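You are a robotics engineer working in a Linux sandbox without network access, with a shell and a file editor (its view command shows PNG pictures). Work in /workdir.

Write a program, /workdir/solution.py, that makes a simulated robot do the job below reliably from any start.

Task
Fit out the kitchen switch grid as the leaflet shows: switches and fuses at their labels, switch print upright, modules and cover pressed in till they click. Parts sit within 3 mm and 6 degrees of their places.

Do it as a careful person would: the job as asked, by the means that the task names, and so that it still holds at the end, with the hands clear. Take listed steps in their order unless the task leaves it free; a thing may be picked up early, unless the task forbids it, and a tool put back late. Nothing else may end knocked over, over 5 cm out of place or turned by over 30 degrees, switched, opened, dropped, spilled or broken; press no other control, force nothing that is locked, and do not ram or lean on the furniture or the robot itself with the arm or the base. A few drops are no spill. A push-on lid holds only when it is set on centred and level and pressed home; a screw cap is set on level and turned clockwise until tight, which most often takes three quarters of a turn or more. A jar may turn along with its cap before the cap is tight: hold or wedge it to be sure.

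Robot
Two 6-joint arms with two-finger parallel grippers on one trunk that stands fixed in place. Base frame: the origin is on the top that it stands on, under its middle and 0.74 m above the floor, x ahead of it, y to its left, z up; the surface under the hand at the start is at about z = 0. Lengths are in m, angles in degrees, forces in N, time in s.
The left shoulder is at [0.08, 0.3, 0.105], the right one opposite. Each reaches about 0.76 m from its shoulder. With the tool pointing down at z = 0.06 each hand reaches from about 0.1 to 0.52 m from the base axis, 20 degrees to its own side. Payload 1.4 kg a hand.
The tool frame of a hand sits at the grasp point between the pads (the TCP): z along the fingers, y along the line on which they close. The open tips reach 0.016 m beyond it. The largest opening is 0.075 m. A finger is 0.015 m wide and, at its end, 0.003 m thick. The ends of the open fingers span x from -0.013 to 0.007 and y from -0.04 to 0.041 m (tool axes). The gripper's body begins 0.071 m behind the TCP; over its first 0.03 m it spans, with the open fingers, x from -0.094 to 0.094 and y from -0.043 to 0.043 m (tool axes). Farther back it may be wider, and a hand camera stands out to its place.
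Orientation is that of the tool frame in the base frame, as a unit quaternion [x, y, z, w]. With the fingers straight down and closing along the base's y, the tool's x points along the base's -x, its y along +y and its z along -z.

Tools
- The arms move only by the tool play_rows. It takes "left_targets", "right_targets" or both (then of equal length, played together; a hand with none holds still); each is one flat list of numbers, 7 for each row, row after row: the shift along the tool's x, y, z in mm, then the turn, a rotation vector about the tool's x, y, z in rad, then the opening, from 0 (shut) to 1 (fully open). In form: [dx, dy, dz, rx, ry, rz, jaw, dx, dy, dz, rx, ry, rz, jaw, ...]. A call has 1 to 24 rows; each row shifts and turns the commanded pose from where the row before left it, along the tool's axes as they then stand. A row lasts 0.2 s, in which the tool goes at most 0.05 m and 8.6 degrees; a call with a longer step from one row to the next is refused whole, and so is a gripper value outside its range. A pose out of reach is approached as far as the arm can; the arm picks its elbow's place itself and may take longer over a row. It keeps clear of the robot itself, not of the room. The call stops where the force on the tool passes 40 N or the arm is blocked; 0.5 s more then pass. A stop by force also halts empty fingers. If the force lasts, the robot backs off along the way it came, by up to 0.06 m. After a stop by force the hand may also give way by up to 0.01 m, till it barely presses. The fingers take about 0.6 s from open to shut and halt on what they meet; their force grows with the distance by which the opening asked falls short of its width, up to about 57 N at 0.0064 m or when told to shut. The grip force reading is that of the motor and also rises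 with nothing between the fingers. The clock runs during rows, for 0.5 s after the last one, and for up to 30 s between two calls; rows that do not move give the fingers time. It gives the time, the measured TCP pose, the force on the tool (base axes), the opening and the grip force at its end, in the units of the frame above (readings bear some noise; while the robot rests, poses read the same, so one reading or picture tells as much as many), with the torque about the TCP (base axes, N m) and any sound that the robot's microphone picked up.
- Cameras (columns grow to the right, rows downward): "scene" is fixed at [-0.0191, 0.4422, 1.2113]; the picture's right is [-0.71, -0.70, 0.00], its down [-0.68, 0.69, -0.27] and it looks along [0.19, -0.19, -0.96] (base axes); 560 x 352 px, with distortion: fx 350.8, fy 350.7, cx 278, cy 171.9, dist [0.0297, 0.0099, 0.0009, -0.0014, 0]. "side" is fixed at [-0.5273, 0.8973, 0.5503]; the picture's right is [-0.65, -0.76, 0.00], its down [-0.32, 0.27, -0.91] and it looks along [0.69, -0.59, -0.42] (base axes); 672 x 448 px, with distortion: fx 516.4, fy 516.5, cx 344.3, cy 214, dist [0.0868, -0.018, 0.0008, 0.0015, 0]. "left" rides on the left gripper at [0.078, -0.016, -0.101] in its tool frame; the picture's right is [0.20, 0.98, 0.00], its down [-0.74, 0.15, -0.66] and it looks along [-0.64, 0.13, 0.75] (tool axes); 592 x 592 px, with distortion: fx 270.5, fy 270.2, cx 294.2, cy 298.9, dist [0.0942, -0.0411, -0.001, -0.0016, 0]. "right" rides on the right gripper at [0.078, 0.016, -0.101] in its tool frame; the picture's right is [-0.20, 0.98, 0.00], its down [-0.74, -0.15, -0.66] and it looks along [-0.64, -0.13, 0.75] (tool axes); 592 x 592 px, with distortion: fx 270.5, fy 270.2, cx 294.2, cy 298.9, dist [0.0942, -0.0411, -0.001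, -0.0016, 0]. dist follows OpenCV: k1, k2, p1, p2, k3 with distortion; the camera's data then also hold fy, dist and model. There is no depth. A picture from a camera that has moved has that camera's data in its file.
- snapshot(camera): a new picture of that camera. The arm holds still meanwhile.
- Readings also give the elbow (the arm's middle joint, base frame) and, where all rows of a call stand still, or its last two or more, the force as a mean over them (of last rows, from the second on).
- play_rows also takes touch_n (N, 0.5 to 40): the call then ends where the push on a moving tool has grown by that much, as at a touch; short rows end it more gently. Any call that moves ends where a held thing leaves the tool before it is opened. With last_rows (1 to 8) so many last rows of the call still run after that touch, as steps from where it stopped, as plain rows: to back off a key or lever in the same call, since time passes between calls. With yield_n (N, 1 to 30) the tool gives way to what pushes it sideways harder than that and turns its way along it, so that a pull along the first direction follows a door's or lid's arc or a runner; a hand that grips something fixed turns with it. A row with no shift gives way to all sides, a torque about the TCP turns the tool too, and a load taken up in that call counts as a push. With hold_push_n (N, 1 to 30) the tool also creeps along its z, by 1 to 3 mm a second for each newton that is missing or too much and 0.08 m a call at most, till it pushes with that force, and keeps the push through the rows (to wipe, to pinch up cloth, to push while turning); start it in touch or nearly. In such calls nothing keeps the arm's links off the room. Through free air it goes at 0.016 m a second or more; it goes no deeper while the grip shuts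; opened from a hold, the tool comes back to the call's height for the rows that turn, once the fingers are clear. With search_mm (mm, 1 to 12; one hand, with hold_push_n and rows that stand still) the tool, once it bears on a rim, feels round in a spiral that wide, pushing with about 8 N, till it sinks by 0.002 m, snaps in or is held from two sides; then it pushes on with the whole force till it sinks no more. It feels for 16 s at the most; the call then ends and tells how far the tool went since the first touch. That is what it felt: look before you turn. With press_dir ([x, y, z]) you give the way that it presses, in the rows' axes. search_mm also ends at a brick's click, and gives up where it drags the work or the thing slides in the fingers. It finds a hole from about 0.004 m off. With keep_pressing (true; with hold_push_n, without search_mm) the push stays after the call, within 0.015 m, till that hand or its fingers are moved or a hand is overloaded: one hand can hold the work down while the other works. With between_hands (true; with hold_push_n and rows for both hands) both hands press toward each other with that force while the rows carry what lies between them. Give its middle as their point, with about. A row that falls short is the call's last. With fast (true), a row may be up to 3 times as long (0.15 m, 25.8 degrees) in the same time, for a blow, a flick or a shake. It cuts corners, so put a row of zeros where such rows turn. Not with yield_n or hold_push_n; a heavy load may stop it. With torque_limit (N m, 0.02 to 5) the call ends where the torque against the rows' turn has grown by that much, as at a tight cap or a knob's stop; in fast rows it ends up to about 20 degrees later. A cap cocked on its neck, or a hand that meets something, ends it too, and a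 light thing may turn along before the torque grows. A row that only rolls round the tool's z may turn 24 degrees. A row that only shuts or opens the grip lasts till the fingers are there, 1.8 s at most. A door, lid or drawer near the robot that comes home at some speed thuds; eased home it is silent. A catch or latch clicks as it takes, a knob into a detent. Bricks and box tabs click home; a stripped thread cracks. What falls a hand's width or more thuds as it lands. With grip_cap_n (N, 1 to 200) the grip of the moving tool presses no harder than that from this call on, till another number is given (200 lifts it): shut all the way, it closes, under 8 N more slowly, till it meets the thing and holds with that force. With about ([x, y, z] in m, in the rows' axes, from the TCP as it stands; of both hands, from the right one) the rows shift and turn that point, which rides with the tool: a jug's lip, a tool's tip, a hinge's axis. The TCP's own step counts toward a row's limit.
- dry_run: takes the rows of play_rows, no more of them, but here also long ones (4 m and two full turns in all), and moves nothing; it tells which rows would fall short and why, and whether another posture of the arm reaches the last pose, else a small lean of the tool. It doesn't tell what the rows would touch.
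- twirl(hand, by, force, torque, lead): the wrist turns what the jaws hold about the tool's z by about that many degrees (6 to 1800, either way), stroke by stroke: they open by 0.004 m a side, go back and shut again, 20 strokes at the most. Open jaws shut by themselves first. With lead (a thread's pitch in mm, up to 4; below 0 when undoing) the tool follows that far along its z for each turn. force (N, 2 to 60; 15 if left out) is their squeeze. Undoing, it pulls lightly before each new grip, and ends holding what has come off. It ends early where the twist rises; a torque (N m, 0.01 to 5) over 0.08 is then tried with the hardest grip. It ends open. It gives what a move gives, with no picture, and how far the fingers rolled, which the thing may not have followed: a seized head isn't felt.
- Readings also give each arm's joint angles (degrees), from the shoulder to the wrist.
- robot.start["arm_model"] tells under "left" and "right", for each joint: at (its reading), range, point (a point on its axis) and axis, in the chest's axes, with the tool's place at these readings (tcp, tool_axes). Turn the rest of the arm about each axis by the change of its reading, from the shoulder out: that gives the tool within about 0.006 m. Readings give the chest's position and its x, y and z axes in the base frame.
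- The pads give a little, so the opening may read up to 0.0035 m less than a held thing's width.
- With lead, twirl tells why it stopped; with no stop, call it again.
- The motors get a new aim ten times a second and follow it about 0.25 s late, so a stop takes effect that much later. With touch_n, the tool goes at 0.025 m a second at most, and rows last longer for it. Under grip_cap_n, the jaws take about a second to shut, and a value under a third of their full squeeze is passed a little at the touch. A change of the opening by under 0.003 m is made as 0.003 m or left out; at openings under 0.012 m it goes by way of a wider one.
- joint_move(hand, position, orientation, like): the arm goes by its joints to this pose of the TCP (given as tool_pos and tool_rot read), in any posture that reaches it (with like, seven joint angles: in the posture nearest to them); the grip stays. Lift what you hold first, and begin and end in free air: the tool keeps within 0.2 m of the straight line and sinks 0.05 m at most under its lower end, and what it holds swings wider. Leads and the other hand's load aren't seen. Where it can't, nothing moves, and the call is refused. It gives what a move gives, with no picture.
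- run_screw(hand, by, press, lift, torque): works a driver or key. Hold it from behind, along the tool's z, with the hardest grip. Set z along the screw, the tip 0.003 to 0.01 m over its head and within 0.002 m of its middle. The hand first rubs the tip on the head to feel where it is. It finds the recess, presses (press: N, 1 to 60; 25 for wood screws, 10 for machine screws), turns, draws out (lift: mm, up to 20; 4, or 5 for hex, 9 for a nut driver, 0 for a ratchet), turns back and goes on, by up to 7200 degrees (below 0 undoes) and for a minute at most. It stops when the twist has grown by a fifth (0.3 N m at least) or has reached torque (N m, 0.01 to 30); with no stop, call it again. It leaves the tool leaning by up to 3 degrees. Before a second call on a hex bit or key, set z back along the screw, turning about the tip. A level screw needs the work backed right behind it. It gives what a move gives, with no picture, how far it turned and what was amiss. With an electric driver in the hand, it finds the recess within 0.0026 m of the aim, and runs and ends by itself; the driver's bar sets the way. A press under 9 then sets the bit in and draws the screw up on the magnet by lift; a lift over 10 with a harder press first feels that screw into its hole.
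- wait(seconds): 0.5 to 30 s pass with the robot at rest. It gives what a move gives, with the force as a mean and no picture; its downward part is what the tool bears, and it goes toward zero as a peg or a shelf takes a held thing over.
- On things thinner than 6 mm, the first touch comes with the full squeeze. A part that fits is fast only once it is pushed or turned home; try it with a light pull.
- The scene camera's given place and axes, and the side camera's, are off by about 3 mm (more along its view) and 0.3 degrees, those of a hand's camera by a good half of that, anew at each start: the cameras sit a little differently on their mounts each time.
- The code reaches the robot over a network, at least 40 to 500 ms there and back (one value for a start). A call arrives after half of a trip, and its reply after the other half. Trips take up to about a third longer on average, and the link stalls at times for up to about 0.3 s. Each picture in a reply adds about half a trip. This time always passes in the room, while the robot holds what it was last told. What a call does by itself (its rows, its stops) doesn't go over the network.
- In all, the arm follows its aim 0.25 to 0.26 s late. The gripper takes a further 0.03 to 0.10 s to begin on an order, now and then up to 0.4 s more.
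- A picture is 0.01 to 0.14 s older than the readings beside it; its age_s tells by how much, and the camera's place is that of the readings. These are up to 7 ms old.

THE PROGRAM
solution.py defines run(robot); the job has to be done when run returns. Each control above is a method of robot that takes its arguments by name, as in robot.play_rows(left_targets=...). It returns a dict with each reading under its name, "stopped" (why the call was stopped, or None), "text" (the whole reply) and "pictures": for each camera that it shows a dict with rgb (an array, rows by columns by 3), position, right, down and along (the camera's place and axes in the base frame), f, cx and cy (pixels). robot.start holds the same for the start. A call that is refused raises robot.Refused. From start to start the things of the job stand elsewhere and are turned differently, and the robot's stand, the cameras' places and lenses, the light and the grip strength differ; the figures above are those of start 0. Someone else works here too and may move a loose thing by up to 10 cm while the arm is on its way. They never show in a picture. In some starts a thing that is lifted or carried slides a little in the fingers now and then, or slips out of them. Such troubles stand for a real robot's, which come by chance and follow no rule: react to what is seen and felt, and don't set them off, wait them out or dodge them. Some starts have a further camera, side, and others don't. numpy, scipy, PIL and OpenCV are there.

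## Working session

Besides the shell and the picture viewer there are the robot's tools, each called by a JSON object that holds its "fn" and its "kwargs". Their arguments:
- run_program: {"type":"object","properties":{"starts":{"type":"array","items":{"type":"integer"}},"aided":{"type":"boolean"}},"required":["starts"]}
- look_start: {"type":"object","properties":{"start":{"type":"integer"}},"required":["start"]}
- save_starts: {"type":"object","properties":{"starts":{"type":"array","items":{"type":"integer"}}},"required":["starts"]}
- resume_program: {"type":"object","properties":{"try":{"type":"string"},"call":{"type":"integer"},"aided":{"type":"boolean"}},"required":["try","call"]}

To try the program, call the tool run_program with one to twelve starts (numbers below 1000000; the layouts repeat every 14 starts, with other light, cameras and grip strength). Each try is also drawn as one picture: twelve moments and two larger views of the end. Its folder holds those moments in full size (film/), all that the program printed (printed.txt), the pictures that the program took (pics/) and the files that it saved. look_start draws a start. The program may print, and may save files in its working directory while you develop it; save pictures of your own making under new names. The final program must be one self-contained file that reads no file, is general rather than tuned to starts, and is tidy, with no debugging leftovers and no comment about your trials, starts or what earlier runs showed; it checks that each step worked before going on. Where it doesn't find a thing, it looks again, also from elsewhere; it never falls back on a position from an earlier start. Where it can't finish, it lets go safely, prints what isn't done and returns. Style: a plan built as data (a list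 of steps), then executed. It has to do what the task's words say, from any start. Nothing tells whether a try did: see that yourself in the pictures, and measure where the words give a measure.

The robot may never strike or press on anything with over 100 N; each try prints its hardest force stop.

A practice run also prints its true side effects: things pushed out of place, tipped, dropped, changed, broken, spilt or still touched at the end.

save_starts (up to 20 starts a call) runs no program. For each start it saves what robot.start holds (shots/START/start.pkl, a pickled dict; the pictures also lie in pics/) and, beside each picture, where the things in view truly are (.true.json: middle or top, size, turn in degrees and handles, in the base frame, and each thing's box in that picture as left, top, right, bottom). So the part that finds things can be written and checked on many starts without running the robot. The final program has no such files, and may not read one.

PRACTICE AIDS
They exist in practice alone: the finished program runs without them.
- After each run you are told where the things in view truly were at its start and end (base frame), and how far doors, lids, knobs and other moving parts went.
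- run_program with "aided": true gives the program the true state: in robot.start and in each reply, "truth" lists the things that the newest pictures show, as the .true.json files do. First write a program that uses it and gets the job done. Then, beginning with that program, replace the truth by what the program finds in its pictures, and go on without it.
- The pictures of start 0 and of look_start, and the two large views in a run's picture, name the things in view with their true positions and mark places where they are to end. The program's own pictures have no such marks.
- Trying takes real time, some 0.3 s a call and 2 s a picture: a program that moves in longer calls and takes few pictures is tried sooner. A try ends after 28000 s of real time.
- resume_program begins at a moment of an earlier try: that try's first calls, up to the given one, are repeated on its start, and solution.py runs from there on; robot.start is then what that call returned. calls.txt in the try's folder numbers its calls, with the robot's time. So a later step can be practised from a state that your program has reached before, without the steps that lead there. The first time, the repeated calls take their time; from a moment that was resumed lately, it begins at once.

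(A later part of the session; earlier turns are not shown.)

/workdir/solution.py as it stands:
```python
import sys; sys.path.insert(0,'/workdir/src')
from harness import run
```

```bash
cd /workdir; cat parts/30_vision.py parts/40_things.py
```

```text
# ---------------------------------------------------------------- seeing

# Ranges of log brightness, red over green and green over blue, each relative to the bench's wood.
COLOURS = {
    "wood": ((-1.3, 0.5), (-0.06, 0.08), (-0.08, 0.14)),
    "red": ((-1.8, 0.4), (0.42, 2.0), (-0.35, 0.25)),
    "brown": ((-1.7, 0.1), (0.12, 0.38), (-0.15, 0.35)),
    "yellow": ((-1.4, 0.5), (-0.15, 0.25), (0.45, 2.5)),
    "green": ((-1.8, 0.3), (-1.3, -0.33), (-0.15, 0.6)),
    "blue": ((-1.8, 0.3), (-0.9, -0.18), (-1.3, -0.44)),
    "black": ((-3.0, -0.7), (-0.24, -0.03), (-0.38, -0.1)),
    "grey": ((-1.1, 0.05), (-0.24, -0.06), (-0.36, -0.14)),
    "white": ((-0.45, 1.2), (-0.24, -0.06), (-0.36, -0.13)),
    "light": ((-0.9, 1.2), (-0.24, -0.05), (-0.38, -0.12)),
    "plain": ((-3.0, 1.2), (-0.24, -0.05), (-0.38, -0.12)),
}
COLOUR_FADE = np.array([0.15, 0.04, 0.04], np.float32)

Fit = namedtuple("Fit", "T info score")


def sample(image, uv):
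    flat = uv.reshape(-1, 2).astype(np.float32)
    padded = np.vstack([flat, np.zeros((-len(flat) % 1024, 2), np.float32)]).reshape(-1, 1024, 2)
    out = cv2.remap(image, padded, None, cv2.INTER_LINEAR, borderMode=cv2.BORDER_REPLICATE)
    return out.reshape((-1,) + image.shape[2:])[:len(flat)].reshape(uv.shape[:-1] + image.shape[2:])


def hidden(points, eye, solids, grow):
    """Which points have one of the solids, grown by so much, between them and the eye."""
    out = np.zeros(len(points), bool)
    for planes in solids:
        a = planes[:, :3] @ points.T + (planes[:, 3:] - grow)
        b = planes[:, :3] @ eye[:, None] + (planes[:, 3:] - grow)
        cut = a / np.where(a == b, 1, a - b)
        enter = np.where((a > 0) & (b <= 0), cut, 0).max(0)
        leave = np.where((a <= 0) & (b > 0), cut, 1).min(0)
        out |= (enter < leave) & ~((a > 0) & (b > 0)).any(0)
    return out


def edge_field(image, blur):
    """Per pixel, how clearly an edge runs there, as the cosine and sine of twice its normal's angle."""
    soft = cv2.GaussianBlur(image, (0, 0), blur)
    gain = blur / 8 / (4 + 0.05 * soft.mean(2, keepdims=True))
    gx, gy = cv2.Sobel(soft, -1, 1, 0) * gain, cv2.Sobel(soft, -1, 0, 1) * gain
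    xx, xy, yy = (gx * gx).sum(2), (gx * gy).sum(2), (gy * gy).sum(2)
    return np.stack([xx - yy, 2 * xy], -1) / (xx + yy + 0.5)[..., None]


def edge_code(along):
    """What edge_field reads on an edge that runs this way."""
    x, y = along[..., 0], along[..., 1]
    return np.stack([y * y - x * x, -2 * x * y], -1) / (x * x + y * y + 1e-12)[..., None]


def camera_pose(picture):
    axes = np.array([picture["right"], picture["down"], picture["along"]]).T
    return pose(Rotation.from_matrix(axes).as_matrix(), picture["position"])


class View:
    """A picture, the camera's pose T and the solids (in the camera's frame) that stand in its way."""

    def __init__(self, picture, T=None, blockers=()):
        self.rgb = np.asarray(picture["rgb"])
        self.focal = np.array([picture["f"], picture.get("fy", picture["f"])])
        self.centre = np.array([picture["cx"], picture["cy"]])
        self.dist = picture.get("dist", (0,) * 5)
        self.T = camera_pose(picture) if T is None else T
        self.blockers = list(blockers)
        self.fields = {}

    @cached_property
    def image(self):
        return cv2.GaussianBlur(self.rgb.astype(np.float32), (0, 0), 0.6)

    @cached_property
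    def wood(self):
        lattice = np.stack(np.meshgrid(np.linspace(0.03, 0.5, 40), np.linspace(-0.8, 0.8, 120), [0]), -1)
        points = move(inv(self.T), lattice.reshape(-1, 3))
        points = points[self.sees(points)]
        points = points[np.argsort(np.linalg.norm(points, axis=1))[:1500]]
        tones = self.tones(sample(self.image, self.pixels(points)), 0) if len(points) else np.zeros((0, 3))
        tones = tones[(tones[:, 2] > 0.2) & (tones[:, 2] < 0.6) & (tones[:, 1] < 0.36)]
        if len(tones) < 10:
            return np.array([4.8, 0.19, 0.33], np.float32)
        return np.r_[np.percentile(tones[:, 0], 65), np.median(tones[:, 1:], 0)].astype(np.float32)

    def tones(self, rgb, reference=None):
        log = np.log(rgb + 8)
        tones = np.stack([log.mean(-1), log[..., 0] - log[..., 1], log[..., 1] - log[..., 2]], -1)
        return tones - (self.wood if reference is None else reference)

    def likeness(self, rgb, colour):
        low, high = np.array(COLOURS[colour], np.float32).T
        tones = self.tones(rgb)
        return np.exp(-0.5 * (((tones - np.clip(tones, low, high)) / COLOUR_FADE) ** 2).sum(-1))

    def field(self, colour, blur):
        """The blurred likeness to a colour or, for None, the edge field."""
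        if (colour, blur) not in self.fields:
            self.fields[colour, blur] = (edge_field(self.image, blur) if colour is None else
                                         cv2.GaussianBlur(self.likeness(self.image, colour), (0, 0), blur))
        return self.fields[colour, blur]

    def pixels(self, points):
        x, y = (np.clip(points[..., k] / np.maximum(points[..., 2], 1e-3), -1.4, 1.4) for k in (0, 1))
        k1, k2, p1, p2, k3 = self.dist
        r2 = x * x + y * y
        g = 1 + r2 * (k1 + r2 * (k2 + r2 * k3))
        return np.stack([x * g + 2 * p1 * x * y + p2 * (r2 + 2 * x * x),
                         y * g + p1 * (r2 + 2 * y * y) + 2 * p2 * x * y], -1) * self.focal + self.centre

    def sees(self, points):
        uv = self.pixels(points)
        seen = (points[:, 2] > 0.02) & (uv > 3).all(1) & (uv < np.array(self.rgb.shape[1::-1]) - 4).all(1)
        seen[seen] = ~hidden(points[seen], np.zeros(3), self.blockers, 1 * MM)
        return seen

    def shown(self, shape, T):
        """The numbers of the edge pieces that show when the shape stands at T in the camera's frame."""
        index = np.flatnonzero(self.sees(move(T, shape.points)) & (shape.weights > 0))
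        return index[~hidden(shape.points[index], inv(T)[:3, 3], shape.solids, -0.15 * MM)]

    def edges_near(self, uv, along, reach):
        """Normals of the given edge pieces, and offsets and strengths of the picture's edges along them."""
        normal = along[:, ::-1] * (-1, 1) / (np.linalg.norm(along, axis=1, keepdims=True) + 1e-9)
        offsets = np.arange(-reach - 1, reach + 1.01, 0.5)
        spots = (uv[:, None, None] + offsets[:, None, None] * normal[:, None, None]
                 + np.linspace(-0.4, 0.4, 5)[:, None] * along[:, None, None])
        profile = sample(self.image, spots).mean(2)
        slope = np.linalg.norm(profile[:, 2:] - profile[:, :-2], axis=2) / np.sqrt(3)
        before, here, after = slope[:, :-2], slope[:, 1:-1], slope[:, 2:]
        strength = np.maximum(here - 0.8, 0) / (1.5 + 0.03 * profile[:, 2:-2].mean(2))
        strength *= (here > before) & (here >= after)
        offsets = offsets[2:-2] + 0.25 * (before - after) / np.minimum(before - 2 * here + after, -1e-6)
        best = np.argsort(-strength, axis=1)[:, :4]
        strength = np.take_along_axis(strength, best, 1)
        return normal, np.where(strength > 0, np.take_along_axis(offsets, best, 1), 0), strength / (1 + strength)

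    def refine(self, shape, T, prior, cov, stages=((4, 1.5), (2.5, 0.8), (2, 0.5))):
        """Fits the shape's edges to the picture from T on, given a prior pose and its covariance."""
        stiffness = np.linalg.inv(cov)
        for reach, sigma in stages:
            index = self.shown(shape, T)
            if len(index) < 12:
                return Fit(prior, np.zeros((6, 6)), 0.0)
            points, steps = shape.points[index], shape.steps[index]
            uv = self.pixels(move(T, points))
            along = self.pixels(move(T, points + steps / 2)) - self.pixels(move(T, points - steps / 2))
            normal, offsets, strength = self.edges_near(uv, along, reach)
            weights = shape.weights[index] * np.minimum(1, np.linalg.norm(along, axis=1) / 5)
            J = np.stack([((self.pixels(move(T @ twist(d), points)) - uv) * normal).sum(1) / 1e-5
                          for d in np.eye(6) * 1e-5], 1)
            x, gone = np.zeros(6), untwist(inv(prior) @ T)
            for _ in range(6):
                share = strength * np.exp(-0.5 * ((offsets - (J @ x)[:, None]) / sigma) ** 2)
                share *= (weights / (4 * sigma ** 2) / (share.sum(1) + 0.15))[:, None]
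                info = J.T @ (J * share.sum(1)[:, None])
                x = np.linalg.solve(info + stiffness, J.T @ (share * offsets).sum(1) - stiffness @ gone)
            T = T @ twist(x)
        matched = (strength * np.exp(-0.5 * ((offsets - (J @ x)[:, None]) / 0.7) ** 2)).max(1)
        return Fit(T, info, matched @ weights / weights.sum())

    def search(self, shape, T, cov, paint=(), blurs=(3, 2, 1.5, 1, 1), tries=400):
        """Random search, coarse to fine, for the pose near T at which edges and paint match best."""
        index = self.shown(shape, T)
        if len(index) < 12:
            return T
        index = index[np.linspace(0, len(index) - 1, min(200, len(index))).astype(int)]
        points, steps, weights = shape.points[index], shape.steps[index], shape.weights[index]
        paint = [(colour, spots[self.sees(move(T, spots))]) for colour, spots in paint]
        random, mean = np.random.default_rng(0), np.zeros(6)
        for k, blur in enumerate(blurs):
            x = random.multivariate_normal(mean, cov, tries * (1 if k else 3), method="eigh")
            x[0] = mean
            R = (T[:3, :3] @ Rotation.from_rotvec(x[:, 3:]).as_matrix()).transpose(0, 2, 1)
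            origin = move(T, x[:, :3])[:, None]
            uv = self.pixels(points @ R + origin)
            code = edge_code(self.pixels((points + steps) @ R + origin) - uv)
            score = (sample(self.field(None, blur), uv) * code).sum(-1) @ weights / weights.sum()
            for colour, spots in paint:
                if len(spots):
                    score += sample(self.field(colour, blur), self.pixels(spots @ R + origin)).mean(1) / 3
            order = np.argsort(-score)
            mean, cov = x[order[:10]].mean(0), 0.25 * cov + 0.8 * np.cov(x[order[:tries // 20]].T)
        return T @ twist(mean)

    def track(self, shape, T, cov, paint=(), **search):
        """The better of two fits: one from T itself and one from where a search leads."""
        starts = (T, self.search(shape, T, cov, paint, **search))
        return max((self.refine(shape, start, T, cov) for start in starts), key=lambda fit: fit.score)

    def plan(self, middle, half, step):
        """The picture laid flat on the level plane through a point (rows along y), and where it is seen."""
        xs, ys = (np.arange(-round(h / step), round(h / step) + 1) * step for h in np.broadcast_to(half, 2))
        points = move(inv(self.T), np.stack(np.meshgrid(xs, ys, [0]), -1).reshape(-1, 3) + middle)
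        flat = sample(self.image, self.pixels(points)).reshape(len(ys), len(xs), 3)
        return flat, self.sees(points).reshape(flat.shape[:2])


# ---------------------------------------------------------------- the things and how to find them

# rest: height of its foot where it is laid out; tips: height on it that the fingertips reach down to;
# widths: what the jaws close on, by the angle between their line and its y axis.
Form = namedtuple("Form", "shape rest tips widths")
SWITCH = Form(draw_switch(), 0, FLANGE + 1, {0: 34.2, 180: 34.2})
HOLDER = Form(draw_holder(), 0, FLANGE + 1, {0: 34.2, 180: 34.2})
CARRIER = Form(draw_carrier(), 8, STEM + 2, {0: 31, 180: 31, 90: 16, 270: 16})
FRAME = Form(draw_plate(100, 71, 4), RAILS, -1, {0: 32.4, 180: 32.4})
COVER = Form(draw_plate(104, 74, 5), RAILS, -1, {0: 32.4, 180: 32.4})
GRID = Form(draw_grid(), GRID_TOP, 0, {})

Thing = namedtuple("Thing", "name form colour")
Find = namedtuple("Find", "W score colour")
BENCH = np.array([(0.03, -0.85), (0.53, 0.85)])
MAST = np.zeros(2)


def bounds(shape):
    corners = np.vstack(shape.corners)
    return corners.min(0), corners.max(0)


def middle(shape):
    return np.mean(bounds(shape), 0)


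def radius(shape):
    low, high = bounds(shape)
    return np.linalg.norm((high - low)[:2]) / 2


def rod(a, b, thickness):
    """A convex solid round the line from a to b."""
    ball = np.array([p for p in itertools.product((-1, 0, 1), repeat=3) if np.abs(p).sum() == 2]) * 0.85 * thickness
    return np.unique(ConvexHull(np.vstack([a + ball, b + ball])).equations.round(6), axis=0)


def spots(view, thing):
    """Places on the bench where a patch of the thing's colour and size shows, each with a score."""
    size = radius(thing.form.shape)
    step, z = size / 8, thing.form.rest * MM + bounds(thing.form.shape)[1][2] * 0.75
    centre = np.r_[BENCH.mean(0), z]
    flat, seen = view.plan(centre, np.ptp(BENCH, axis=0) / 2 + size, step)
    like = view.likeness(flat, thing.colour) * seen
    core, surround = (cv2.GaussianBlur(like, (0, 0), s) / (cv2.GaussianBlur(seen.astype(np.float32), (0, 0), s) + 0.15)
                      for s in (2.7, 8))
    score = core - 1.2 * surround
    rows, columns = np.nonzero((score == cv2.dilate(score, np.ones((9, 9)))) & (score > 0.08))
    places = centre + np.c_[columns - score.shape[1] // 2, rows - score.shape[0] // 2, 0 * rows] * step
    found = [(s, p) for s, p in zip(score[rows, columns], places) if (p[:2] > BENCH[0]).all() and (p[:2] < BENCH[1]).all()]
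    return sorted(found, key=lambda spot: -spot[0])


def stencil(view, shape, W, centre, step, half):
    """What a plan of the view holds if the shape stands at W: its outline against a rim round it, and its edges."""
    eye = view.T[:3, 3]

    def flatten(points):
        rays = move(W, points) - eye
        return (eye + rays * (centre[2] - eye[2]) / rays[:, 2:] - centre)[:, :2] / step + half

    inside = np.zeros((2 * half + 1,) * 2, np.uint8)
    for corners in shape.corners:
        cv2.fillConvexPoly(inside, cv2.convexHull((flatten(corners) * 8).round().astype(np.int32)), 1, shift=3)
    rim = cv2.dilate(inside, np.ones((7, 7))) - inside
    out = np.zeros(inside.shape + (3,), np.float32)
    out[..., 0] = inside / max(inside.sum(), 1) - rim / max(rim.sum(), 1)
    index = np.flatnonzero(~hidden(shape.points, move(inv(W), eye), shape.solids, -0.15 * MM))
    uv, weights = flatten(shape.points[index]), shape.weights[index]
    code = edge_code(flatten(shape.points[index] + shape.steps[index]) - uv) * (weights / weights.sum())[:, None]
    column, row = np.clip(uv.round().astype(int), 0, 2 * half).T
    np.add.at(out[..., 1:], (row, column), code)
    return out


def match(view, thing, place, rests, play=0.5, turns=18):
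    """Rough poses of the thing near a place, best first; rests are the ways in which it may stand."""
    shape = thing.form.shape
    size = radius(shape)
    step, eye = size / 22, view.T[:3, 3]
    slant = min(np.linalg.norm((eye - place)[:2]) / (eye - place)[2], 3)
    half, margin = round((size + slant * np.ptp(bounds(shape), axis=0)[2]) / step) + 5, round(play * size / step)
    flat, seen = view.plan(place, (half + margin) * step, step)
    evidence = np.dstack([view.likeness(flat, thing.colour) - 0.4, edge_field(flat, 1.1)]) * seen[..., None]
    finds = []
    for rest, yaw in itertools.product(rests, np.arange(turns) * np.pi / turns):
        W = shift(*place[:2]) @ turn(z=yaw - np.pi) @ rest
        pattern = stencil(view, shape, W, place, step, half)
        _, score, _, (u, v) = cv2.minMaxLoc(cv2.matchTemplate(evidence, pattern, cv2.TM_CCORR))
        colour = (evidence[v:v + 2 * half + 1, u:u + 2 * half + 1, 0] * pattern[..., 0]).sum()
        finds.append(Find(shift((u - margin) * step, (v - margin) * step) @ W, score, colour))
    return sorted(finds, key=lambda find: -find.score)
```

```bash
cd /workdir; cat parts/50_arm.py parts/60_eyes.py
```

```text
# ---------------------------------------------------------------- an arm

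AXES = np.array([(0, 0, 1), (0, 1, 0), (0, 1, 0), (0, 1, 0), (1, 0, 0), (0, 0, 1)], float)
SQUARE = np.array([0, 0, 90, 90, 90, 0]) * DEG    # readings with upper arm upright, forearm level, tool down
STIFFNESS = np.array([80, 80, 80, 10, 10, 10.0])  # of the joints, N m a radian
FRICTION = np.array([0.25, 0.45, 0.45, 0.3, 0.3, 0.3]) * DEG
WIDEST = 0.075
TIP = 0.016                                       # of the fingers, beyond the TCP
FINGERTIPS = np.array(ring(6, 40, 16)) * MM
GRIPPER_BALLS = np.array([(-40, 35, -85, 42), (-40, -35, -85, 42), (-44, 0, -140, 42), (82, 0, -112, 34),
                          (20, 0, -105, 22), (-20, 0, -25, 30)]) * MM


def chain(axes, points, angles):
    """The motions of an arm's base and links when its joints are turned by these angles."""
    frames = [np.eye(4)]
    for axis, point, angle in zip(axes, points, angles):
        R = rot(axis * angle)
        frames.append(frames[-1] @ pose(R, point - R @ point))
    return frames


class Linkage:
    """An arm's geometry. Its angles q count from the square posture, about AXES."""

    def __init__(self, start, hand):
        model = start["arm_model"][hand]
        chest = pose(np.array(start["chest axes"]).T, start["chest position"])
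        self.used = [k for k, axis in enumerate(model["axis"]) if any(axis)]
        axes = np.array(model["axis"])[self.used] @ chest[:3, :3].T
        axes /= np.linalg.norm(axes, axis=1, keepdims=True)
        points = move(chest, np.array(model["point"])[self.used])
        frames = chain(axes, points, SQUARE - np.array(model["at"])[self.used] * DEG)
        self.points = np.array([move(T, p) for T, p in zip(frames, points)])
        self.signs = np.sign([T[:3, :3] @ a @ b for T, a, b in zip(frames, axes, AXES)])
        self.home = pose(np.diag([-1, 1, -1]), move(frames[-1] @ chest, model["tcp"]))
        self.low, self.high = np.sort(self.signs * (np.array(model["range"])[self.used].T * DEG - SQUARE), axis=0)
        self.base = self.points[0] * (1, 1, 0)
        self.wrist = np.array([self.points[5, 0], self.base[1], self.points[4, 2]])

    def angles(self, readings):
        return self.signs * (np.array(readings)[self.used] * DEG - SQUARE)

    def frames(self, q):
        return chain(AXES, self.points, q)

    def forward(self, q):
        return self.frames(q)[-1] @ self.home

    def screws(self, q):
        """The twist of the tool, about the base frame's origin, for a turn of each joint."""
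        return np.array([adjoint(T) @ np.r_[skew(p) @ a, a] for T, p, a in zip(self.frames(q), self.points, AXES)]).T

    def torques(self, q, point, force):
        return np.r_[force, skew(point) @ force] @ self.screws(q)

    def weight(self, q):
        """Roughly what gravity loads each joint with."""
        frames, p = self.frames(q), self.points
        masses = ((0, p[0]), (1.2, (p[1] + p[2]) / 2), (1.0, (p[2] + p[3]) / 2), (0.45, p[4]), (0.4, p[5]),
                  (0.7, move(self.home, (0.005, 0, -0.1))))
        loads = np.array([9.81 * m * np.r_[0, 0, -1, -y, x, 0]
                          for m, (x, y, _) in ((m, move(T, at)) for T, (m, at) in zip(frames[1:], masses))])
        return (np.cumsum(loads[::-1], 0)[::-1] * self.screws(q).T).sum(1)

    def inverse(self, T):
        """The angles, elbow up, for a pose of the tool; None beyond its reach."""
        motion = T @ inv(self.home)
        x, y, z = move(motion, self.wrist) - self.base
        yaw = np.arctan2(y, x)
        R = rot((0, 0, -yaw)) @ motion[:3, :3]
        pitch, side, roll = np.arctan2(R[0, 2], R[2, 2]), -np.arcsin(R[1, 2]), np.arctan2(R[1, 0], R[1, 1])
        shoulder, elbow, knuckle, wrist = ((p - self.base) @ (1, 0, 1j) for p in (*self.points[1:4], self.wrist))
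        upper, fore = elbow - shoulder, knuckle - elbow
        span = np.hypot(x, y) + 1j * z - (wrist - knuckle) * np.exp(-1j * pitch) - shoulder
        cosine = (abs(span) ** 2 - abs(upper) ** 2 - abs(fore) ** 2) / (2 * abs(upper * fore))
        if abs(cosine) > 0.985:
            return None
        bend = np.arccos(cosine) - np.angle(upper / fore)
        lift = np.angle((upper + fore * np.exp(-1j * bend)) / span)
        return np.array([yaw, lift, bend, pitch - lift - bend, side, roll])

    def rods(self, q):
        """The arm as rods: both ends and a radius each."""
        frames = self.frames(q)
        shoulder, elbow, knuckle = (move(frames[k], self.points[k]) for k in (1, 2, 3))
        tool = frames[-1] @ self.home
        return [(self.base, shoulder, 0.045), (shoulder, elbow, 0.04), (elbow, knuckle, 0.04),
                (knuckle, move(tool, (-0.044, 0, -0.1)), 0.05)]


class Arm:
    """Moves an arm whose soft joints trail their aim and truly stand somewhat off their readings."""

    def __init__(self, robot, hand):
        self.robot, self.hand = robot, hand
        self.links = Linkage(robot.start, hand)
        self.errors = np.zeros(12)    # of each joint: a fixed one, and one for each N m of weight
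        self.lag = np.array([-FRICTION, FRICTION])
        self.jaw, self.heard, self.adrift, self.busy = 1.0, "", True, True
        self.outline = FINGERTIPS     # with the corners of what it holds, in the tool's frame
        self.parked = np.array([0.25 * np.sign(self.links.base[1]), -0.25, 0.1, -0.9, 0, 0])
        self.read(robot.start)
        self.aim, self.goal, self.slack = self.q, self.q, np.zeros(6)
        self.camera_as_read = inv(self.links.forward(self.q)) @ camera_pose(robot.start["pictures"][hand])
        self.camera = self.camera_as_read

    def read(self, reply):
        """Takes the readings in; the tool's position refines the joint angles, which are rounded coarsely."""
        q = self.links.angles(reply[self.hand + "_joint angles"])
        place, screws = self.links.forward(q)[:3, 3], self.links.screws(q)
        J = screws[:3] - skew(place) @ screws[3:]
        self.q = q + J.T @ np.linalg.solve(J @ J.T + 0.01 * np.eye(3), reply[self.hand + "_tool_pos"] - place)
        self.opening = reply[self.hand + "_opening"]
        self.force = np.array(reply[self.hand + "_contact_force"])

    def error_terms(self, q):
        return np.hstack([np.eye(6), np.diag(self.links.weight(q))])

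    def tool(self, q=None):
        """Where the tool truly is at these readings."""
        q = self.q if q is None else q
        return self.links.forward(q + self.error_terms(q) @ self.errors)

    def solve(self, T):
        """The readings at which the tool truly is at T; None beyond its reach."""
        q = self.links.inverse(T)
        return None if q is None else q - self.error_terms(q) @ self.errors

    def snap(self):
        picture = self.robot.snapshot(camera=self.hand)["pictures"][self.hand]
        q = self.links.inverse(camera_pose(picture) @ inv(self.camera_as_read))
        self.q = self.q if q is None else q
        view = View(picture, self.tool() @ self.camera, draw_fingers(self.opening).placed(inv(self.camera)))
        view.q = self.q
        return view

    def play(self, aims, **options):
        """Sends the joints' aims as rows, as finely cut as rows must be."""
        rows, last = [], self.aim
        for aim in aims:
            distance, angle = apart(self.links.forward(last), self.links.forward(aim))
            count = int(max(distance / 0.035, angle / (6.5 * DEG), np.abs(aim - last).max() / (7 * DEG))) + 1
            poses = [self.links.forward(q) for q in np.linspace(last, aim, count + 1)]
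            rows += [np.r_[untwist(inv(a) @ b) / (MM, MM, MM, 1, 1, 1), self.jaw] for a, b in zip(poses, poses[1:])]
            last = aim
        self.heard = ""
        for first in range(0, len(rows), 24):
            reply = self.robot.play_rows(**{self.hand + "_targets": np.ravel(rows[first:first + 24]).tolist()}, **options)
            self.read(reply)
            self.heard += str(reply.get("heard", ""))
            if reply["stopped"] or "out of reach" in reply["text"]:
                self.aim, self.goal, self.slack, self.adrift = self.q, self.q, np.zeros(6), True
                raise Trouble(reply["stopped"] or "the arm fell short")
        self.aim = last

    def follow(self, path, push=None):
        """Goes through these readings, leading each joint by its friction; push adds torques to each step."""
        aims = []
        for q, torque in zip(path, np.zeros(len(path)) if push is None else push):
            self.slack = np.clip(self.slack + 3 * (q - self.goal), *self.lag)
            self.goal = q
            aims.append(np.clip(q + self.slack + torque / STIFFNESS, self.links.low, self.links.high))
        self.play(aims)

    def take_stock(self):
        """After a move in free air: learns how far each joint trailed, and goes on from where it is."""
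        trailed = np.clip(self.aim - self.q, -4 * FRICTION, 4 * FRICTION)
        self.lag += 0.6 * (trailed - self.lag) * (self.lag == self.slack)
        self.lag = self.lag.mean(0) + np.outer((-0.5, 0.5), np.maximum(self.lag[1] - self.lag[0], FRICTION))
        self.goal, self.slack = self.q, trailed

    def line(self, T, step=0.012):
        """Readings along the straight way from the present goal to T."""
        start = self.tool(self.goal)
        distance, angle = apart(start, T)
        way = untwist(inv(start) @ T)
        path = [self.solve(start @ twist(way * s)) for s in np.linspace(0, 1, int(max(distance / step, angle / 0.1)) + 2)[1:]]
        if any(q is None for q in path):
            raise Trouble("the way leads out of reach")
        return path

    def glide(self, T, step=0.012):
        path = self.line(T, step)
        self.follow(path + path[-1:])
        self.take_stock()

    def settle(self, T, point, within):
        """Creeps up to T until the given point of the tool is level with its place to within so much."""
        for _ in range(7):
            miss = move(self.tool(), point) - move(T, point)
            if np.linalg.norm(miss * (1, 1, 0.5)) < within and apart(self.tool(), T)[1] < 0.7 * DEG:
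                return
            self.follow(self.line(T))
            self.take_stock()

    def set_jaws(self, opening):
        self.jaw = float(np.clip(opening / WIDEST, 0, 1))
        self.play([self.aim])

    def anchor(self):
        """Gives the robot an outright aim again, after a stop has left it unknown."""
        T = self.links.forward(self.goal)
        try:
            self.read(self.robot.joint_move(hand=self.hand, position=T[:3, 3].tolist(),
                                            orientation=Rotation.from_matrix(T[:3, :3]).as_quat().tolist()))
        except self.robot.Refused:
            return
        self.aim, self.slack, self.adrift = self.goal, np.zeros(6), False


# ---------------------------------------------------------------- knowing where things are

DOWN = pose(np.diag([-1, 1, -1]))
UNMODELLED = spread(0.5, 0.5, 0.5, 0.2, 0.2, 0.2)    # of the tool's pose, beyond the joints' errors
JOINT_DOUBT = np.r_[1, 1, 1, 2.2, 2.2, 2.2, 0, 0.1, 0.1, 0.5, 0.5, 0.3] * DEG
GOOD_FIT = 0.3
CRUISE = 0.085                                       # what a travelling hand and its load stay above
GRID_PAINT = [
    ("black", np.array([((k - 2.5) * PITCH + dx, side * y, 0) for k in range(6) for dx in (-5, 5)
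                        for side in (-1, 1) for y in (24, 34, 44)]) * MM),
    ("light", np.array([(side * x, y, 0) for side in (-1, 1) for x in (82, 96) for y in range(-60, 61, 15)]
                      + [(x, side * 62, 0) for side in (-1, 1) for x in range(-75, 76, 15)]) * MM),
    ("wood", np.array([(side * 112, y, -30) for side in (-1, 1) for y in range(-60, 61, 15)]
                      + [(x, side * 82, -30) for side in (-1, 1) for x in range(-75, 76, 15)]) * MM),
]


def paint_match(view, W):
    """How well the least well matched of the empty grid's colours shows, with the grid at W."""
    shares = []
    for colour, points in GRID_PAINT:
        seen = move(inv(view.T) @ W, points)
        seen = seen[view.sees(seen) & ~hidden(points, move(inv(W), view.T[:3, 3]), GRID.shape.solids, -0.5 * MM)]
        shares.append(view.likeness(sample(view.image, view.pixels(seen)), colour).sum() / (len(seen) + 8) if len(seen) else 0)
    return min(shares)


def gap(points, a, b):
    """Distances of the points from the line between a and b."""
    along = np.clip((points - a) @ (b - a) / ((b - a) @ (b - a)), 0, 1)
    return np.linalg.norm(points - a - np.outer(along, b - a), axis=1)


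class Bench:
    """The arms, the grid with what is fitted in it, and one filter for the arms' errors and the grid's pose."""

    def __init__(self, robot):
        self.robot = robot
        self.arms = [Arm(robot, hand) for hand in ("left", "right")]
        self.cov = np.diag(np.r_[JOINT_DOUBT, JOINT_DOUBT, 0.008, 0.008, 0.001, 0, 0, 3 * DEG] ** 2)
        self.grid, self.assembly = None, GRID.shape
        self.calibrated = []

    def other(self, arm):
        return self.arms[1 - self.arms.index(arm)]

    def scene(self, picture=None):
        """A view of the fixed camera, with the robot's own parts as blockers."""
        view = View(picture or self.robot.snapshot(camera="scene")["pictures"]["scene"])
        rods = [(np.zeros(3), np.array([0, 0, 0.05]), 0.05), (np.zeros(3), np.array([0, 0, 0.9]), 0.025)]
        for arm in self.arms:
            rods += arm.links.rods(arm.q) + [(*move(arm.tool(), [(-0.03, y, -0.07), (0.03, 0, -0.08)]), 0.05)
                                             for y in (-0.03, 0.03)]
            rods.append((arm.links.base + (-0.01, -0.08, 0), arm.links.base + (-0.01, 0.08, 0), 0.045))
        view.blockers = [rod(*r) @ view.T for r in rods]
        return view

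    def measure(self, arm, view, shape, W=None, doubt=0, good=GOOD_FIT, **search):
        """Fits a shape that is expected at W (None: the grid) and learns from it. Gives the pose as this
        arm sees it from here, or None."""
        own = slice(12 * self.arms.index(arm), 12 * self.arms.index(arm) + 12)
        H = np.zeros((6, len(self.cov)))
        if W is None:
            W, H[:, -6:] = self.grid, np.eye(6)
        H[:, own] = -adjoint(inv(W)) @ arm.links.screws(view.q) @ arm.error_terms(view.q)
        view.T = arm.tool(view.q) @ arm.camera
        expected = inv(view.T) @ W
        cov = H @ self.cov @ H.T + doubt + carried(UNMODELLED, inv(W) @ arm.tool(view.q))
        fit = view.track(shape, expected, cov, **search)
        if fit.score < good:
            return None
        gain = self.cov @ H.T @ np.linalg.inv(cov)
        change = gain @ untwist(inv(expected) @ fit.T)
        self.cov -= gain @ (cov - np.linalg.inv(fit.info + np.linalg.inv(cov))) @ gain.T
        self.cov[own, own] += np.diag((0.015 * JOINT_DOUBT) ** 2)
        for each, errors in zip(self.arms, change[:-6].reshape(2, 12)):
            each.errors = each.errors + errors
        self.grid = self.grid @ twist(change[-6:])
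        view.T = arm.tool(view.q) @ arm.camera
        return view.T @ fit.T

    def allows(self, arm, q, spare=3 * DEG):
        """Whether the arm can take these readings with its gripper clear of the bench and the robot."""
        if q is None or (q < arm.links.low + spare).any() or (q > arm.links.high - spare).any():
            return False
        balls, radii = move(arm.links.forward(q), GRIPPER_BALLS[:, :3]), GRIPPER_BALLS[:, 3]
        other = self.other(arm)
        rods = arm.links.rods(q)[:2] + other.links.rods(other.parked)[:3]
        rods += [(np.zeros(3), np.array([0, 0, 0.02]), 0.055), (np.zeros(3), np.array([0, 0, 0.9]), 0.025)]
        return ((balls[:-1, 2] > radii[:-1] + 0.02).all()
                and all((gap(balls, a, b) > radii + r).all() for a, b, r in rods))

    def raised(self, arm, q):
        """Readings near q at which the hand and its load are at travelling height."""
        high = np.r_[q[0], arm.links.inverse(shift(*arm.links.base + (0.34, 0, 0.15)) @ turn(y=-8 * DEG) @ DOWN)[1:4],
                     q[4] / 2, q[5]]
        for candidate in np.linspace(q, high, 15):
            if move(arm.tool(candidate), arm.outline)[:, 2].min() > CRUISE - MM:
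                break
        return candidate

    def lifted(self, arm, q):
        """Readings on the way straight up from q, to travelling height or as far as the arm can."""
        T, path = arm.tool(q), [q]
        rise = CRUISE - move(T, arm.outline)[:, 2].min()
        for z in np.linspace(0, rise, int(rise / 0.015) + 2)[1:] if rise > 0 else ():
            q = arm.solve(shift(z=z) @ T)
            if not self.allows(arm, q, DEG):
                break
            path.append(q)
        return path

    def travel(self, arm, goal):
        """Up, over all that lies on the bench, and down to the given readings."""
        other = self.other(arm)
        if other.busy:
            self.park(other)
        arm.busy = True
        up, down = self.lifted(arm, arm.goal), self.lifted(arm, goal)[::-1]
        count = int(np.abs(down[0] - up[-1]).max() / (6 * DEG)) + 2
        over = [self.raised(arm, q) for q in np.linspace(up[-1], down[0], count)]
        arm.follow(up[1:] + over + down + [goal])
        if arm.adrift:
            arm.anchor()
        arm.take_stock()

    def park(self, arm):
        arm.busy, other = False, self.other(arm)
        busy, other.busy = other.busy, False
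        self.travel(arm, arm.parked)
        arm.busy, other.busy = False, busy

    def viewpoint(self, arm, place, spin=0.0):
        """Readings at which the hand's camera has the place in view, with the hand spun about the upright."""
        x, y = place[:2] - arm.links.base[:2]
        reach, bearing = np.hypot(x, y), np.arctan2(y, x)
        near = move(shift(*place), ring(0.03, 0.03, 0) + [(0, 0, 0)])
        blockers, best = draw_fingers(WIDEST).solids, (np.inf, None)
        for back, lean in itertools.product(np.arange(-0.09, 0.4, 0.03), (0, 12, 24, 36)):
            T = (shift(*arm.links.base) @ turn(z=bearing) @ shift(reach - back, 0, 0.125) @ turn(y=-lean * DEG)
                 @ turn(z=spin) @ DOWN)
            cost = abs(back) * 20 + lean / 20
            if cost < best[0] and T[0, 3] < 0.46 and self.allows(arm, arm.solve(T)):
                seen = move(inv(T @ arm.camera), near)
                blind = hidden(move(inv(T), near), arm.camera[:3, 3], blockers, 0)
                blind |= (np.abs(seen[:, :2]) > seen[:, 2:]).any(1)
                best = min(best, (cost + 3 * blind.sum(), arm.solve(T)), key=lambda option: option[0])
        return best

    def look(self, arm, place, spin=0.0):
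        goal = self.viewpoint(arm, place, spin)[1]
        if goal is None:
            return None
        arm.jaw = 1.0
        self.travel(arm, goal)
        return arm.snap()

    def grid_hints(self, view):
        """Poses that the grid may have in this view, the likeliest first."""
        thing = Thing("grid", GRID, "plain")
        poses = [match(view, thing, place, [shift(z=GRID_TOP * MM)], 0.7, 24)[0].W for _, place in spots(view, thing)[:6]]
        T = inv(view.T)
        poses = [view.T @ view.search(GRID.shape, T @ W, spread(8, 8, 0.1, 0.1, 0.1, 5), GRID_PAINT, (1.5, 1, 1, 1))
                 for W in poses]
        return sorted(poses, key=lambda W: -paint_match(view, W))

    def calibrate(self, arm):
        """Looks at the grid from several sides, which tells the joints' errors; the fingers tell the camera's seat."""
        seats, seen = [], 0
        for spin, aside in ((0, 0), (0, 0.06), (50, 0), (95, -0.02), (-50, 0), (-95, 0.02)):
            view = self.look(arm, move(self.grid, (aside, 0.02, 0)), spin * DEG)
            if view is None:
                continue
            fingers = draw_fingers(arm.opening)
            fingers.solids, view.blockers = [], []
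            fit = view.track(fingers, inv(arm.camera_as_read), spread(3, 2, 3, 0.1, 0.1, 0.1), blurs=(4, 3, 2, 1.5, 1, 1))
            if fit.score > 0.4:
                seats.append(untwist(fit.T @ arm.camera_as_read))
            view.blockers = draw_fingers(arm.opening).placed(fit.T)
            if len(seats) == 1 or not seen and seats:
                arm.camera = inv(twist(seats[-1])) @ arm.camera_as_read
            wide = dict(paint=GRID_PAINT, blurs=(8, 6, 4, 3, 2, 1.5, 1, 1), tries=800) if seen < 3 else {}
            seen += self.measure(arm, view, self.assembly, **wide) is not None
        if seen < 2 or not seats:
            raise Trouble("the grid does not show clearly")
        self.calibrated.append(arm)
```

```bash
cd /workdir; cat parts/70_job.py; cat src/harness.py; cat build.py; cat w/ov.py
```

```text
# ---------------------------------------------------------------- the job

Grip = namedtuple("Grip", "pose width")    # the tool's pose in the thing's frame, and the width that it holds
Choice = namedtuple("Choice", "cost arm grip seat")
IN_HAND = spread(2, 0.5, 2, 0.7, 3, 0.7)   # of a held thing, about the fingertips
ON_BENCH = spread(3, 3, 0.5, 0.4, 0.4, 6)


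def grips(form):
    """The ways to hold a thing from above, each with a cost: upright is best."""
    for (angle, width), lean in itertools.product(form.widths.items(), (0, -10, 10, -20, 20, -30, 30)):
        height = form.tips + 6 * abs(np.sin(lean * DEG))
        G = turn(z=angle * DEG) @ shift(z=height * MM) @ DOWN @ turn(y=lean * DEG) @ shift(z=-TIP)
        yield abs(lean) / 10, Grip(G, width * MM)


class Job(Bench):
    def __init__(self, robot):
        super().__init__(robot)
        self.views, self.vacant, self.fitted = [], [], []

    def find_grid(self):
        view = self.scene(self.robot.start["pictures"]["scene"])
        self.first = view
        for W in self.grid_hints(view)[:3]:
            self.grid = W if np.sin(yaw_of(W)) < 0 else W @ turn(z=np.pi)
            self.main = min(self.arms, key=lambda arm: np.linalg.norm(arm.links.base - W[:3, 3]))
            self.calibrate(self.main)
            return

    def recognise(self, arm, view, thing, place):
        """The thing's pose if this view shows it near the place."""
        shape, T = thing.form.shape, inv(view.T)
        finds = match(view, thing, place, [shift(z=thing.form.rest * MM)])[:3]
        poses = [find.W @ turn(z=a) for find in finds if find.colour > 0.25
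                 for a in ((0, np.pi) if thing.form is SWITCH else (0,))]
        fits = [view.refine(shape, T @ W, T @ W, ON_BENCH + spread(0, 0, 2, 1, 1, 0)) for W in poses]
        if not fits:
            return None
        best = max(fits, key=lambda fit: fit.score)
        log('recognise', thing.name, place, [round(float(f.colour), 2) for f in finds], [round(float(f.score), 2) for f in fits])
        if best.score < 0.35:
            return None
        W = view.T @ best.T
        W = shift(*W[:2, 3], thing.form.rest * MM) @ turn(z=yaw_of(W))
        return self.measure(arm, view, shape, W, ON_BENCH)

    def on_grid(self, place):
        return (np.abs(move(inv(self.grid), place)[:2]) < (0.1, 0.07)).all()

    def find(self, thing):
        for _, place in spots(self.first, thing._replace(colour="red") if thing.form is CARRIER else thing)[:12]:
            if thing.form is CARRIER and place[1] > self.grid[1, 3] - 0.25:
                continue
            if thing.form is SWITCH and place[1] < self.grid[1, 3]:
                continue
            if thing.form is CARRIER:
                place = place + (0, 0.016, 0)
            if self.on_grid(place) or any(np.linalg.norm(place[:2] - p[:2]) < 0.015 for p in self.vacant) or any(np.linalg.norm(place - a.links.base) < 0.09 for a in self.arms):
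                continue
            view = self.look(self.main, place)
            for _, near in spots(view, thing)[:4]:
                W = None if self.on_grid(near) else self.recognise(self.main, view, thing, near)
                if W is not None:
                    return W
        raise Trouble(f"the {thing.name} is not to be seen")

    def reaches(self, arm, T, rise):
        return all(self.allows(arm, arm.solve(shift(z=z) @ T)) for z in (0, rise))

    def choices(self, thing, W, seats):
        found = []
        for arm, (cost, grip), seat in itertools.product(self.arms, grips(thing.form), seats):
            if self.reaches(arm, W @ grip.pose, 0.045) and self.reaches(arm, self.grid @ seat @ grip.pose, 0.045):
                found.append(Choice(cost + (arm is not self.main), arm, grip, seat))
        return sorted(found, key=lambda choice: choice.cost)

    def pick(self, thing, W, arm, grip):
        shape = thing.form.shape
        arm.jaw = (grip.width + 0.011) / WIDEST
        above = shift(z=0.032)
        self.travel(arm, arm.solve(above @ W @ grip.pose))
        for _ in range(3):
            view = arm.snap()
            seen = self.measure(arm, view, shape, W, ON_BENCH)
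            if seen is None:
                raise Trouble("lost")
            W = seen
            distance, angle = apart(arm.tool(), above @ W @ grip.pose)
            log('pick', distance, angle / DEG)
            arm.glide(above @ W @ grip.pose)
            if distance < 0.008 and angle < 6 * DEG:
                break
        arm.glide(shift(z=0.003) @ W @ grip.pose)
        arm.settle(W @ grip.pose, (0, 0, TIP), 1.2 * MM)
        x = untwist(inv(shift(z=TIP)) @ inv(arm.tool()) @ W @ grip.pose @ shift(z=TIP))
        held = shift(z=TIP) @ twist(x * (1, 0, 1, 0, 1, 0)) @ shift(z=-TIP) @ inv(grip.pose)
        arm.set_jaws(0)
        log('opening', arm.opening, arm.force)
        self.vacant.append(W[:3, 3])
        arm.take_stock()
        arm.glide(shift(z=0.025) @ arm.tool())
        held = self.in_hand(arm, arm.snap(), thing, held)
        arm.outline = np.vstack([FINGERTIPS, move(held, np.vstack(shape.corners))])
        return held

    def in_hand(self, arm, view, thing, held):
        cov = carried(IN_HAND, inv(held) @ shift(z=TIP))
        fit = view.track(thing.form.shape, inv(arm.camera) @ held, cov)
        log('in hand', round(fit.score, 2), untwist(shift(z=-TIP) @ arm.camera @ fit.T @ inv(held) @ shift(z=TIP)) / (MM, MM, MM, DEG, DEG, DEG), arm.opening)
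        view.blockers += thing.form.shape.placed(fit.T)
        return arm.camera @ fit.T

    def insert(self, thing, arm, held, seat):
        depth = BODY * MM
        self.travel(arm, arm.solve(shift(z=depth + 0.022) @ self.grid @ seat @ inv(held)))
        for k in range(4):
            view = arm.snap()
            held = self.in_hand(arm, view, thing, held)
            grid = self.measure(arm, view, self.assembly)
            home = grid @ seat @ inv(held)
            miss = untwist(inv(grid @ seat) @ arm.tool() @ held)
            log('miss', miss / (MM, MM, MM, DEG, DEG, DEG))
            if k == 0:
                arm.glide(shift(z=depth + 0.008) @ home)
            arm.settle(shift(z=depth + 0.004) @ home, held[:3, 3], 0.7 * MM)
            if k and np.linalg.norm(miss[:2]) < 1.2 * MM:
                break
        state = lambda: log('   ', untwist(inv(grid @ seat) @ arm.tool() @ held) / (MM, MM, MM, DEG, DEG, DEG), arm.force, arm.opening, arm.heard)
        state()
        arm.follow(arm.line(shift(z=depth - 0.006) @ home, 0.002)); state()
        arm.follow(arm.line(home, 0.004)); state()
        for force in (8, 16, 24, 32):
            if arm.heard:
                break
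            arm.follow([arm.goal], [arm.links.torques(arm.goal, move(home, (0, 0, TIP)), np.array([0, 0, -force]))]); state()
        arm.follow([arm.goal] * 2); state()
        arm.set_jaws(arm.opening + 0.009)
        arm.outline = FINGERTIPS
        arm.glide(shift(z=0.035) @ home)
        self.assembly = self.assembly.plus(thing.form.shape, seat)
        self.measure(arm, arm.snap(), self.assembly)

    def fit(self, thing, seats):
        W = self.find(thing)
        _, arm, grip, seat = self.choices(thing, W, seats)[0]
        log(thing.name, W[:3, 3], yaw_of(W) / DEG, arm.hand, grip.pose[:3, :3].round(2).tolist())
        held = self.pick(thing, W, arm, grip)
        (self.lay if thing.form.rest == RAILS else self.insert)(thing, arm, held, seat)

    def lay(self, thing, arm, held, seat):
        top = shift(z=0.027 - seat[2, 3])
        self.travel(arm, arm.solve(shift(z=0.015) @ top @ self.grid @ seat @ inv(held)))
        for k in range(4):
            view = arm.snap()
            held = self.in_hand(arm, view, thing, held)
            grid = self.measure(arm, view, self.assembly)
            home = grid @ seat @ inv(held)
            miss = untwist(inv(grid @ seat) @ arm.tool() @ held)
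            log('miss', miss / (MM, MM, MM, DEG, DEG, DEG))
            if k and np.linalg.norm(miss[:2]) < 0.8 * MM:
                break
            arm.settle(top @ home, held[:3, 3], 0.6 * MM)
        arm.set_jaws(arm.opening + 0.006)
        log('released', arm.heard)
        arm.outline = FINGERTIPS
        arm.glide(shift(z=0.02) @ arm.tool())
        view = arm.snap()
        W = self.measure(arm, view, thing.form.shape, grid @ seat @ shift(z=0.002), spread(2, 2, 4, 3, 2, 1))
        log('lies', untwist(inv(grid @ seat) @ W) / (MM, MM, MM, DEG, DEG, DEG))
        self.assembly = self.assembly.plus(thing.form.shape, seat, 0.3)
        arm.set_jaws(0)
        home = grid @ seat @ shift(z=bounds(thing.form.shape)[1][2]) @ inv(held)
        home = shift(z=grid[2, 3] + seat[2, 3] + bounds(thing.form.shape)[1][2] + TIP - home[2, 3]) @ home
        arm.glide(shift(z=0.02) @ home)
        arm.settle(shift(z=0.015) @ home, (0, 0, TIP), 1.5 * MM)
        state = lambda: log('   ', untwist(inv(home) @ arm.tool()) / (MM, MM, MM, DEG, DEG, DEG), arm.force, arm.opening, arm.heard)
        arm.follow(arm.line(home, 0.004)); state()
        for force in (4, 8, 12, 16, 24, 32):
            if arm.heard:
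                break
            arm.follow([arm.goal], [arm.links.torques(arm.goal, move(home, (0, 0, TIP)), np.array([0, 0, -force]))]); state()
        arm.follow([arm.goal] * 2); state()
        arm.glide(shift(z=0.04) @ home)
        arm.set_jaws(WIDEST)
        self.measure(arm, arm.snap(), self.assembly)


def slot(column, row, z):
    return shift((column - 2.5) * PITCH * MM, row * ROW * MM, z * MM)


SWITCHES = [("oven", "red"), ("hob", "black"), ("hood", "grey"), ("microwave", "yellow"), ("fridge", "green"), ("washer", "blue")]
PLAN = [(Job.find_grid,)]
PLAN += [(Job.fit, Thing(f"{name} switch", SWITCH, colour), [slot(k, 1, -BODY)]) for k, (name, colour) in enumerate(SWITCHES)]
PLAN += [(Job.fit, Thing("fuse module", HOLDER, "white"), [slot(k, -1, -BODY) @ turn(z=a) for a in (0, np.pi)]) for k in range(6)]
PLAN += [(Job.fit, Thing("fuse carrier", CARRIER, colour), [slot(k, -1, HEAD - BODY - STEM) @ turn(z=a) for a in (0, np.pi)])
         for k, colour in enumerate(("brown", "red", "red", "brown", "black", "brown"))]
PLAN += [(Job.fit, Thing("locking frame", FRAME, "black"), [shift(z=(FLANGE - BODY) * MM) @ turn(z=a) for a in (0, np.pi)]),
         (Job.fit, Thing("cover", COVER, "white"), [shift(z=(FLANGE - BODY + 4) * MM) @ turn(z=a) for a in (0, np.pi)])]


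def log(*a):
    pass
"""Development wrapper: logs, overlays, checkpoints."""
import sys,pickle,json,time,traceback,io,os,numpy as np,cv2
import sol
from sol import *
np.set_printoptions(precision=2,suppress=True,linewidth=200)
CFG=json.load(open('/workdir/cfg.json'))
class Rec:
    def __init__(s,robot): s._r=robot; s.start=robot.start; s.Refused=robot.Refused; s.calls=[]; s.n=0; s.t=0; s.truth=None
    def __getattr__(s,name):
        def f(**k):
            s.n+=1
            try: r=getattr(s._r,name)(**k)
            except s._r.Refused as e: s.calls.append((name,k,('refused',str(e)))); log('REFUSED',name,e); raise
            s.t=r.get('t',s.t); s.truth=r.get('truth',s.truth)
            c=dict(r); c['pictures']={a:{x:y for x,y in p.items() if x!='rgb'} for a,p in r.get('pictures',{}).items()}
            s.calls.append((name,k,c))
            if r.get('stopped'): log('STOPPED',r['stopped'])
            return r
        return f
REC=None; OUT=open('log.txt','w'); TRACKS=[]
def log(*a):
    print(f'[{REC.n if REC else 0}]',*[round(float(x),4) if isinstance(x,(float,np.floating)) else x for x in a],file=OUT,flush=True)
sol.log=log
_init=View.__init__
def init(s,*a,**k): _init(s,*a,**k); s.n=REC.n if REC else 0
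View.__init__=init
_track=View.track
def track(s,shape,T,cov,*a,**k):
    f=_track(s,shape,T,cov,*a,**k); i=s.shown(shape,f.T)
    TRACKS.append(dict(n=s.n,T0=T,cov=cov,T=f.T,info=f.info,score=f.score,uv=s.pixels(move(f.T,shape.points[i])).astype(np.float32),npts=len(shape.points),q=getattr(s,'q',None),cam=s.T)); return f
View.track=track
_measure=Bench.measure
def measure(s,arm,view,shape,W=None,*a,**k):
    W0=s.grid if W is None else W; r=_measure(s,arm,view,shape,W,*a,**k); t=TRACKS[-1]; t.update(hand=arm.hand,grid=W is None,ok=r is not None,mount=arm.camera)
    log('  measure','grid' if W is None else 'part',view.n,round(t['score'],2),untwist(inv(t['T0'])@t['T'])/(MM,MM,MM,DEG,DEG,DEG),'' if r is None or W is None else ('at',r[:3,3]*1000,round(yaw_of(r)/DEG,1)))
    return r
Bench.measure=measure
class P(pickle.Pickler):
    def persistent_id(s,o):
        if o is REC: return 'robot'
        for n in ('SWITCH','HOLDER','CARRIER','FRAME','COVER','GRID'):
            if o is getattr(sol,n): return n
class U(pickle.Unpickler):
    def persistent_load(s,i): return REC if i=='robot' else getattr(sol,i)
def gs(s): return {k:({} if k=='fields' else v) for k,v in s.__dict__.items() if k!='image'}
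View.__getstate__=gs
def run(robot):
    global REC
    REC=Rec(robot); first=0; t0=time.time()
    if CFG.get('resume'):
        job,first,REC.n=U(open(CFG['resume'],'rb')).load()
    else: job=Job(REC)
    try:
        for k,(step,*args) in enumerate(PLAN):
            if k<first or (CFG.get('steps') and k not in CFG['steps']): continue
            if CFG.get('ck',1): P(open(f'ck{k:02d}_{REC.n}.pkl','wb')).dump((job,k,REC.n))
            log('=== step',k,'t',REC.t,'real',round(time.time()-t0))
            if hasattr(job,'do'):
                if not job.do(step,*args): break
            else: step(job,*args)
            log('errors',*[a.errors/DEG for a in job.calibrated],'grid',job.grid[:3,3]*1000,round(yaw_of(job.grid)/DEG,1))
        if hasattr(job,'finish'): job.finish()
    except Exception: log(traceback.format_exc()); print(traceback.format_exc()[-600:])
    finally:
        log('end t',REC.t,'real',round(time.time()-t0),'cpu',round(time.process_time()))
        pickle.dump(dict(calls=REC.calls,tracks=TRACKS,start={k:v for k,v in robot.start.items()}),open('log.pkl','wb'))
import glob,sys
src=''.join(open(f).read() for f in sorted(glob.glob('/workdir/parts/[0-9]*.py')))
open('/workdir/src/sol.py','w').write(src)
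if 'final' in sys.argv: open('/workdir/solution.py','w').write(src)
else: open('/workdir/solution.py','w').write("import sys; sys.path.insert(0,'/workdir/src')\nfrom harness import run\n")
print(src.count('\n'),'lines')
import sys,pickle,glob,cv2,numpy as np
# ov.py run n1,n2,... [cols] [scale] [crop x0,y0,x1,y1] [raw]
run=glob.glob(f'/workdir/runs/{int(sys.argv[1]):03d}_*')[0]; L=pickle.load(open(run+'/log.pkl','rb'))
ns=[int(x) for x in sys.argv[2].split(',')]; cols=int(sys.argv[3]) if len(sys.argv)>3 else 3; sc=float(sys.argv[4]) if len(sys.argv)>4 else 1.2
x0,y0,x1,y1=map(int,sys.argv[5].split(',')) if len(sys.argv)>5 else (0,0,592,400)
ims=[]
F=dict(zip([i for i,c in enumerate(L['calls'],L.get('n0',0)+1) if c[0]=='snapshot'][::-1],sorted([f for f in glob.glob(run+'/pics/*.png') if '/000_' not in f],key=lambda f:int(f.split('/')[-1].split('_')[0]))[::-1]))
for n in ns:
    f=F[n]; im=cv2.imread(f); im=(255*(im/255)**.8).astype(np.uint8); im=cv2.resize(im,None,fx=sc,fy=sc,interpolation=cv2.INTER_CUBIC)
    if 'raw' not in sys.argv:
      for t,c in zip([t for t in L['tracks'] if t['n']==n],[(0,255,0),(255,0,255),(255,255,0),(0,128,255)]*9):
        for u,v in (t['uv']+.5)*sc-.5: cv2.circle(im,(int(round(u)),int(round(v))),1 if sc>2.4 else 0,c,-1)
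    im=im[int(y0*sc):int(y1*sc),int(x0*sc):int(x1*sc)]
    if 'scene' not in f: im=im[::-1,::-1]
    o=np.zeros((int(y1*sc)-int(y0*sc),int(x1*sc)-int(x0*sc),3),np.uint8); o[:im.shape[0],:im.shape[1]]=im
    cv2.putText(o,str(n),(3,16),0,.6,(0,255,255),1); ims.append(o)
ims+=[ims[0]*0]*(-len(ims)%cols)
cv2.imwrite('/workdir/w/a.png',np.vstack([np.hstack(ims[k:k+cols]) for k in range(0,len(ims),cols)]))
```

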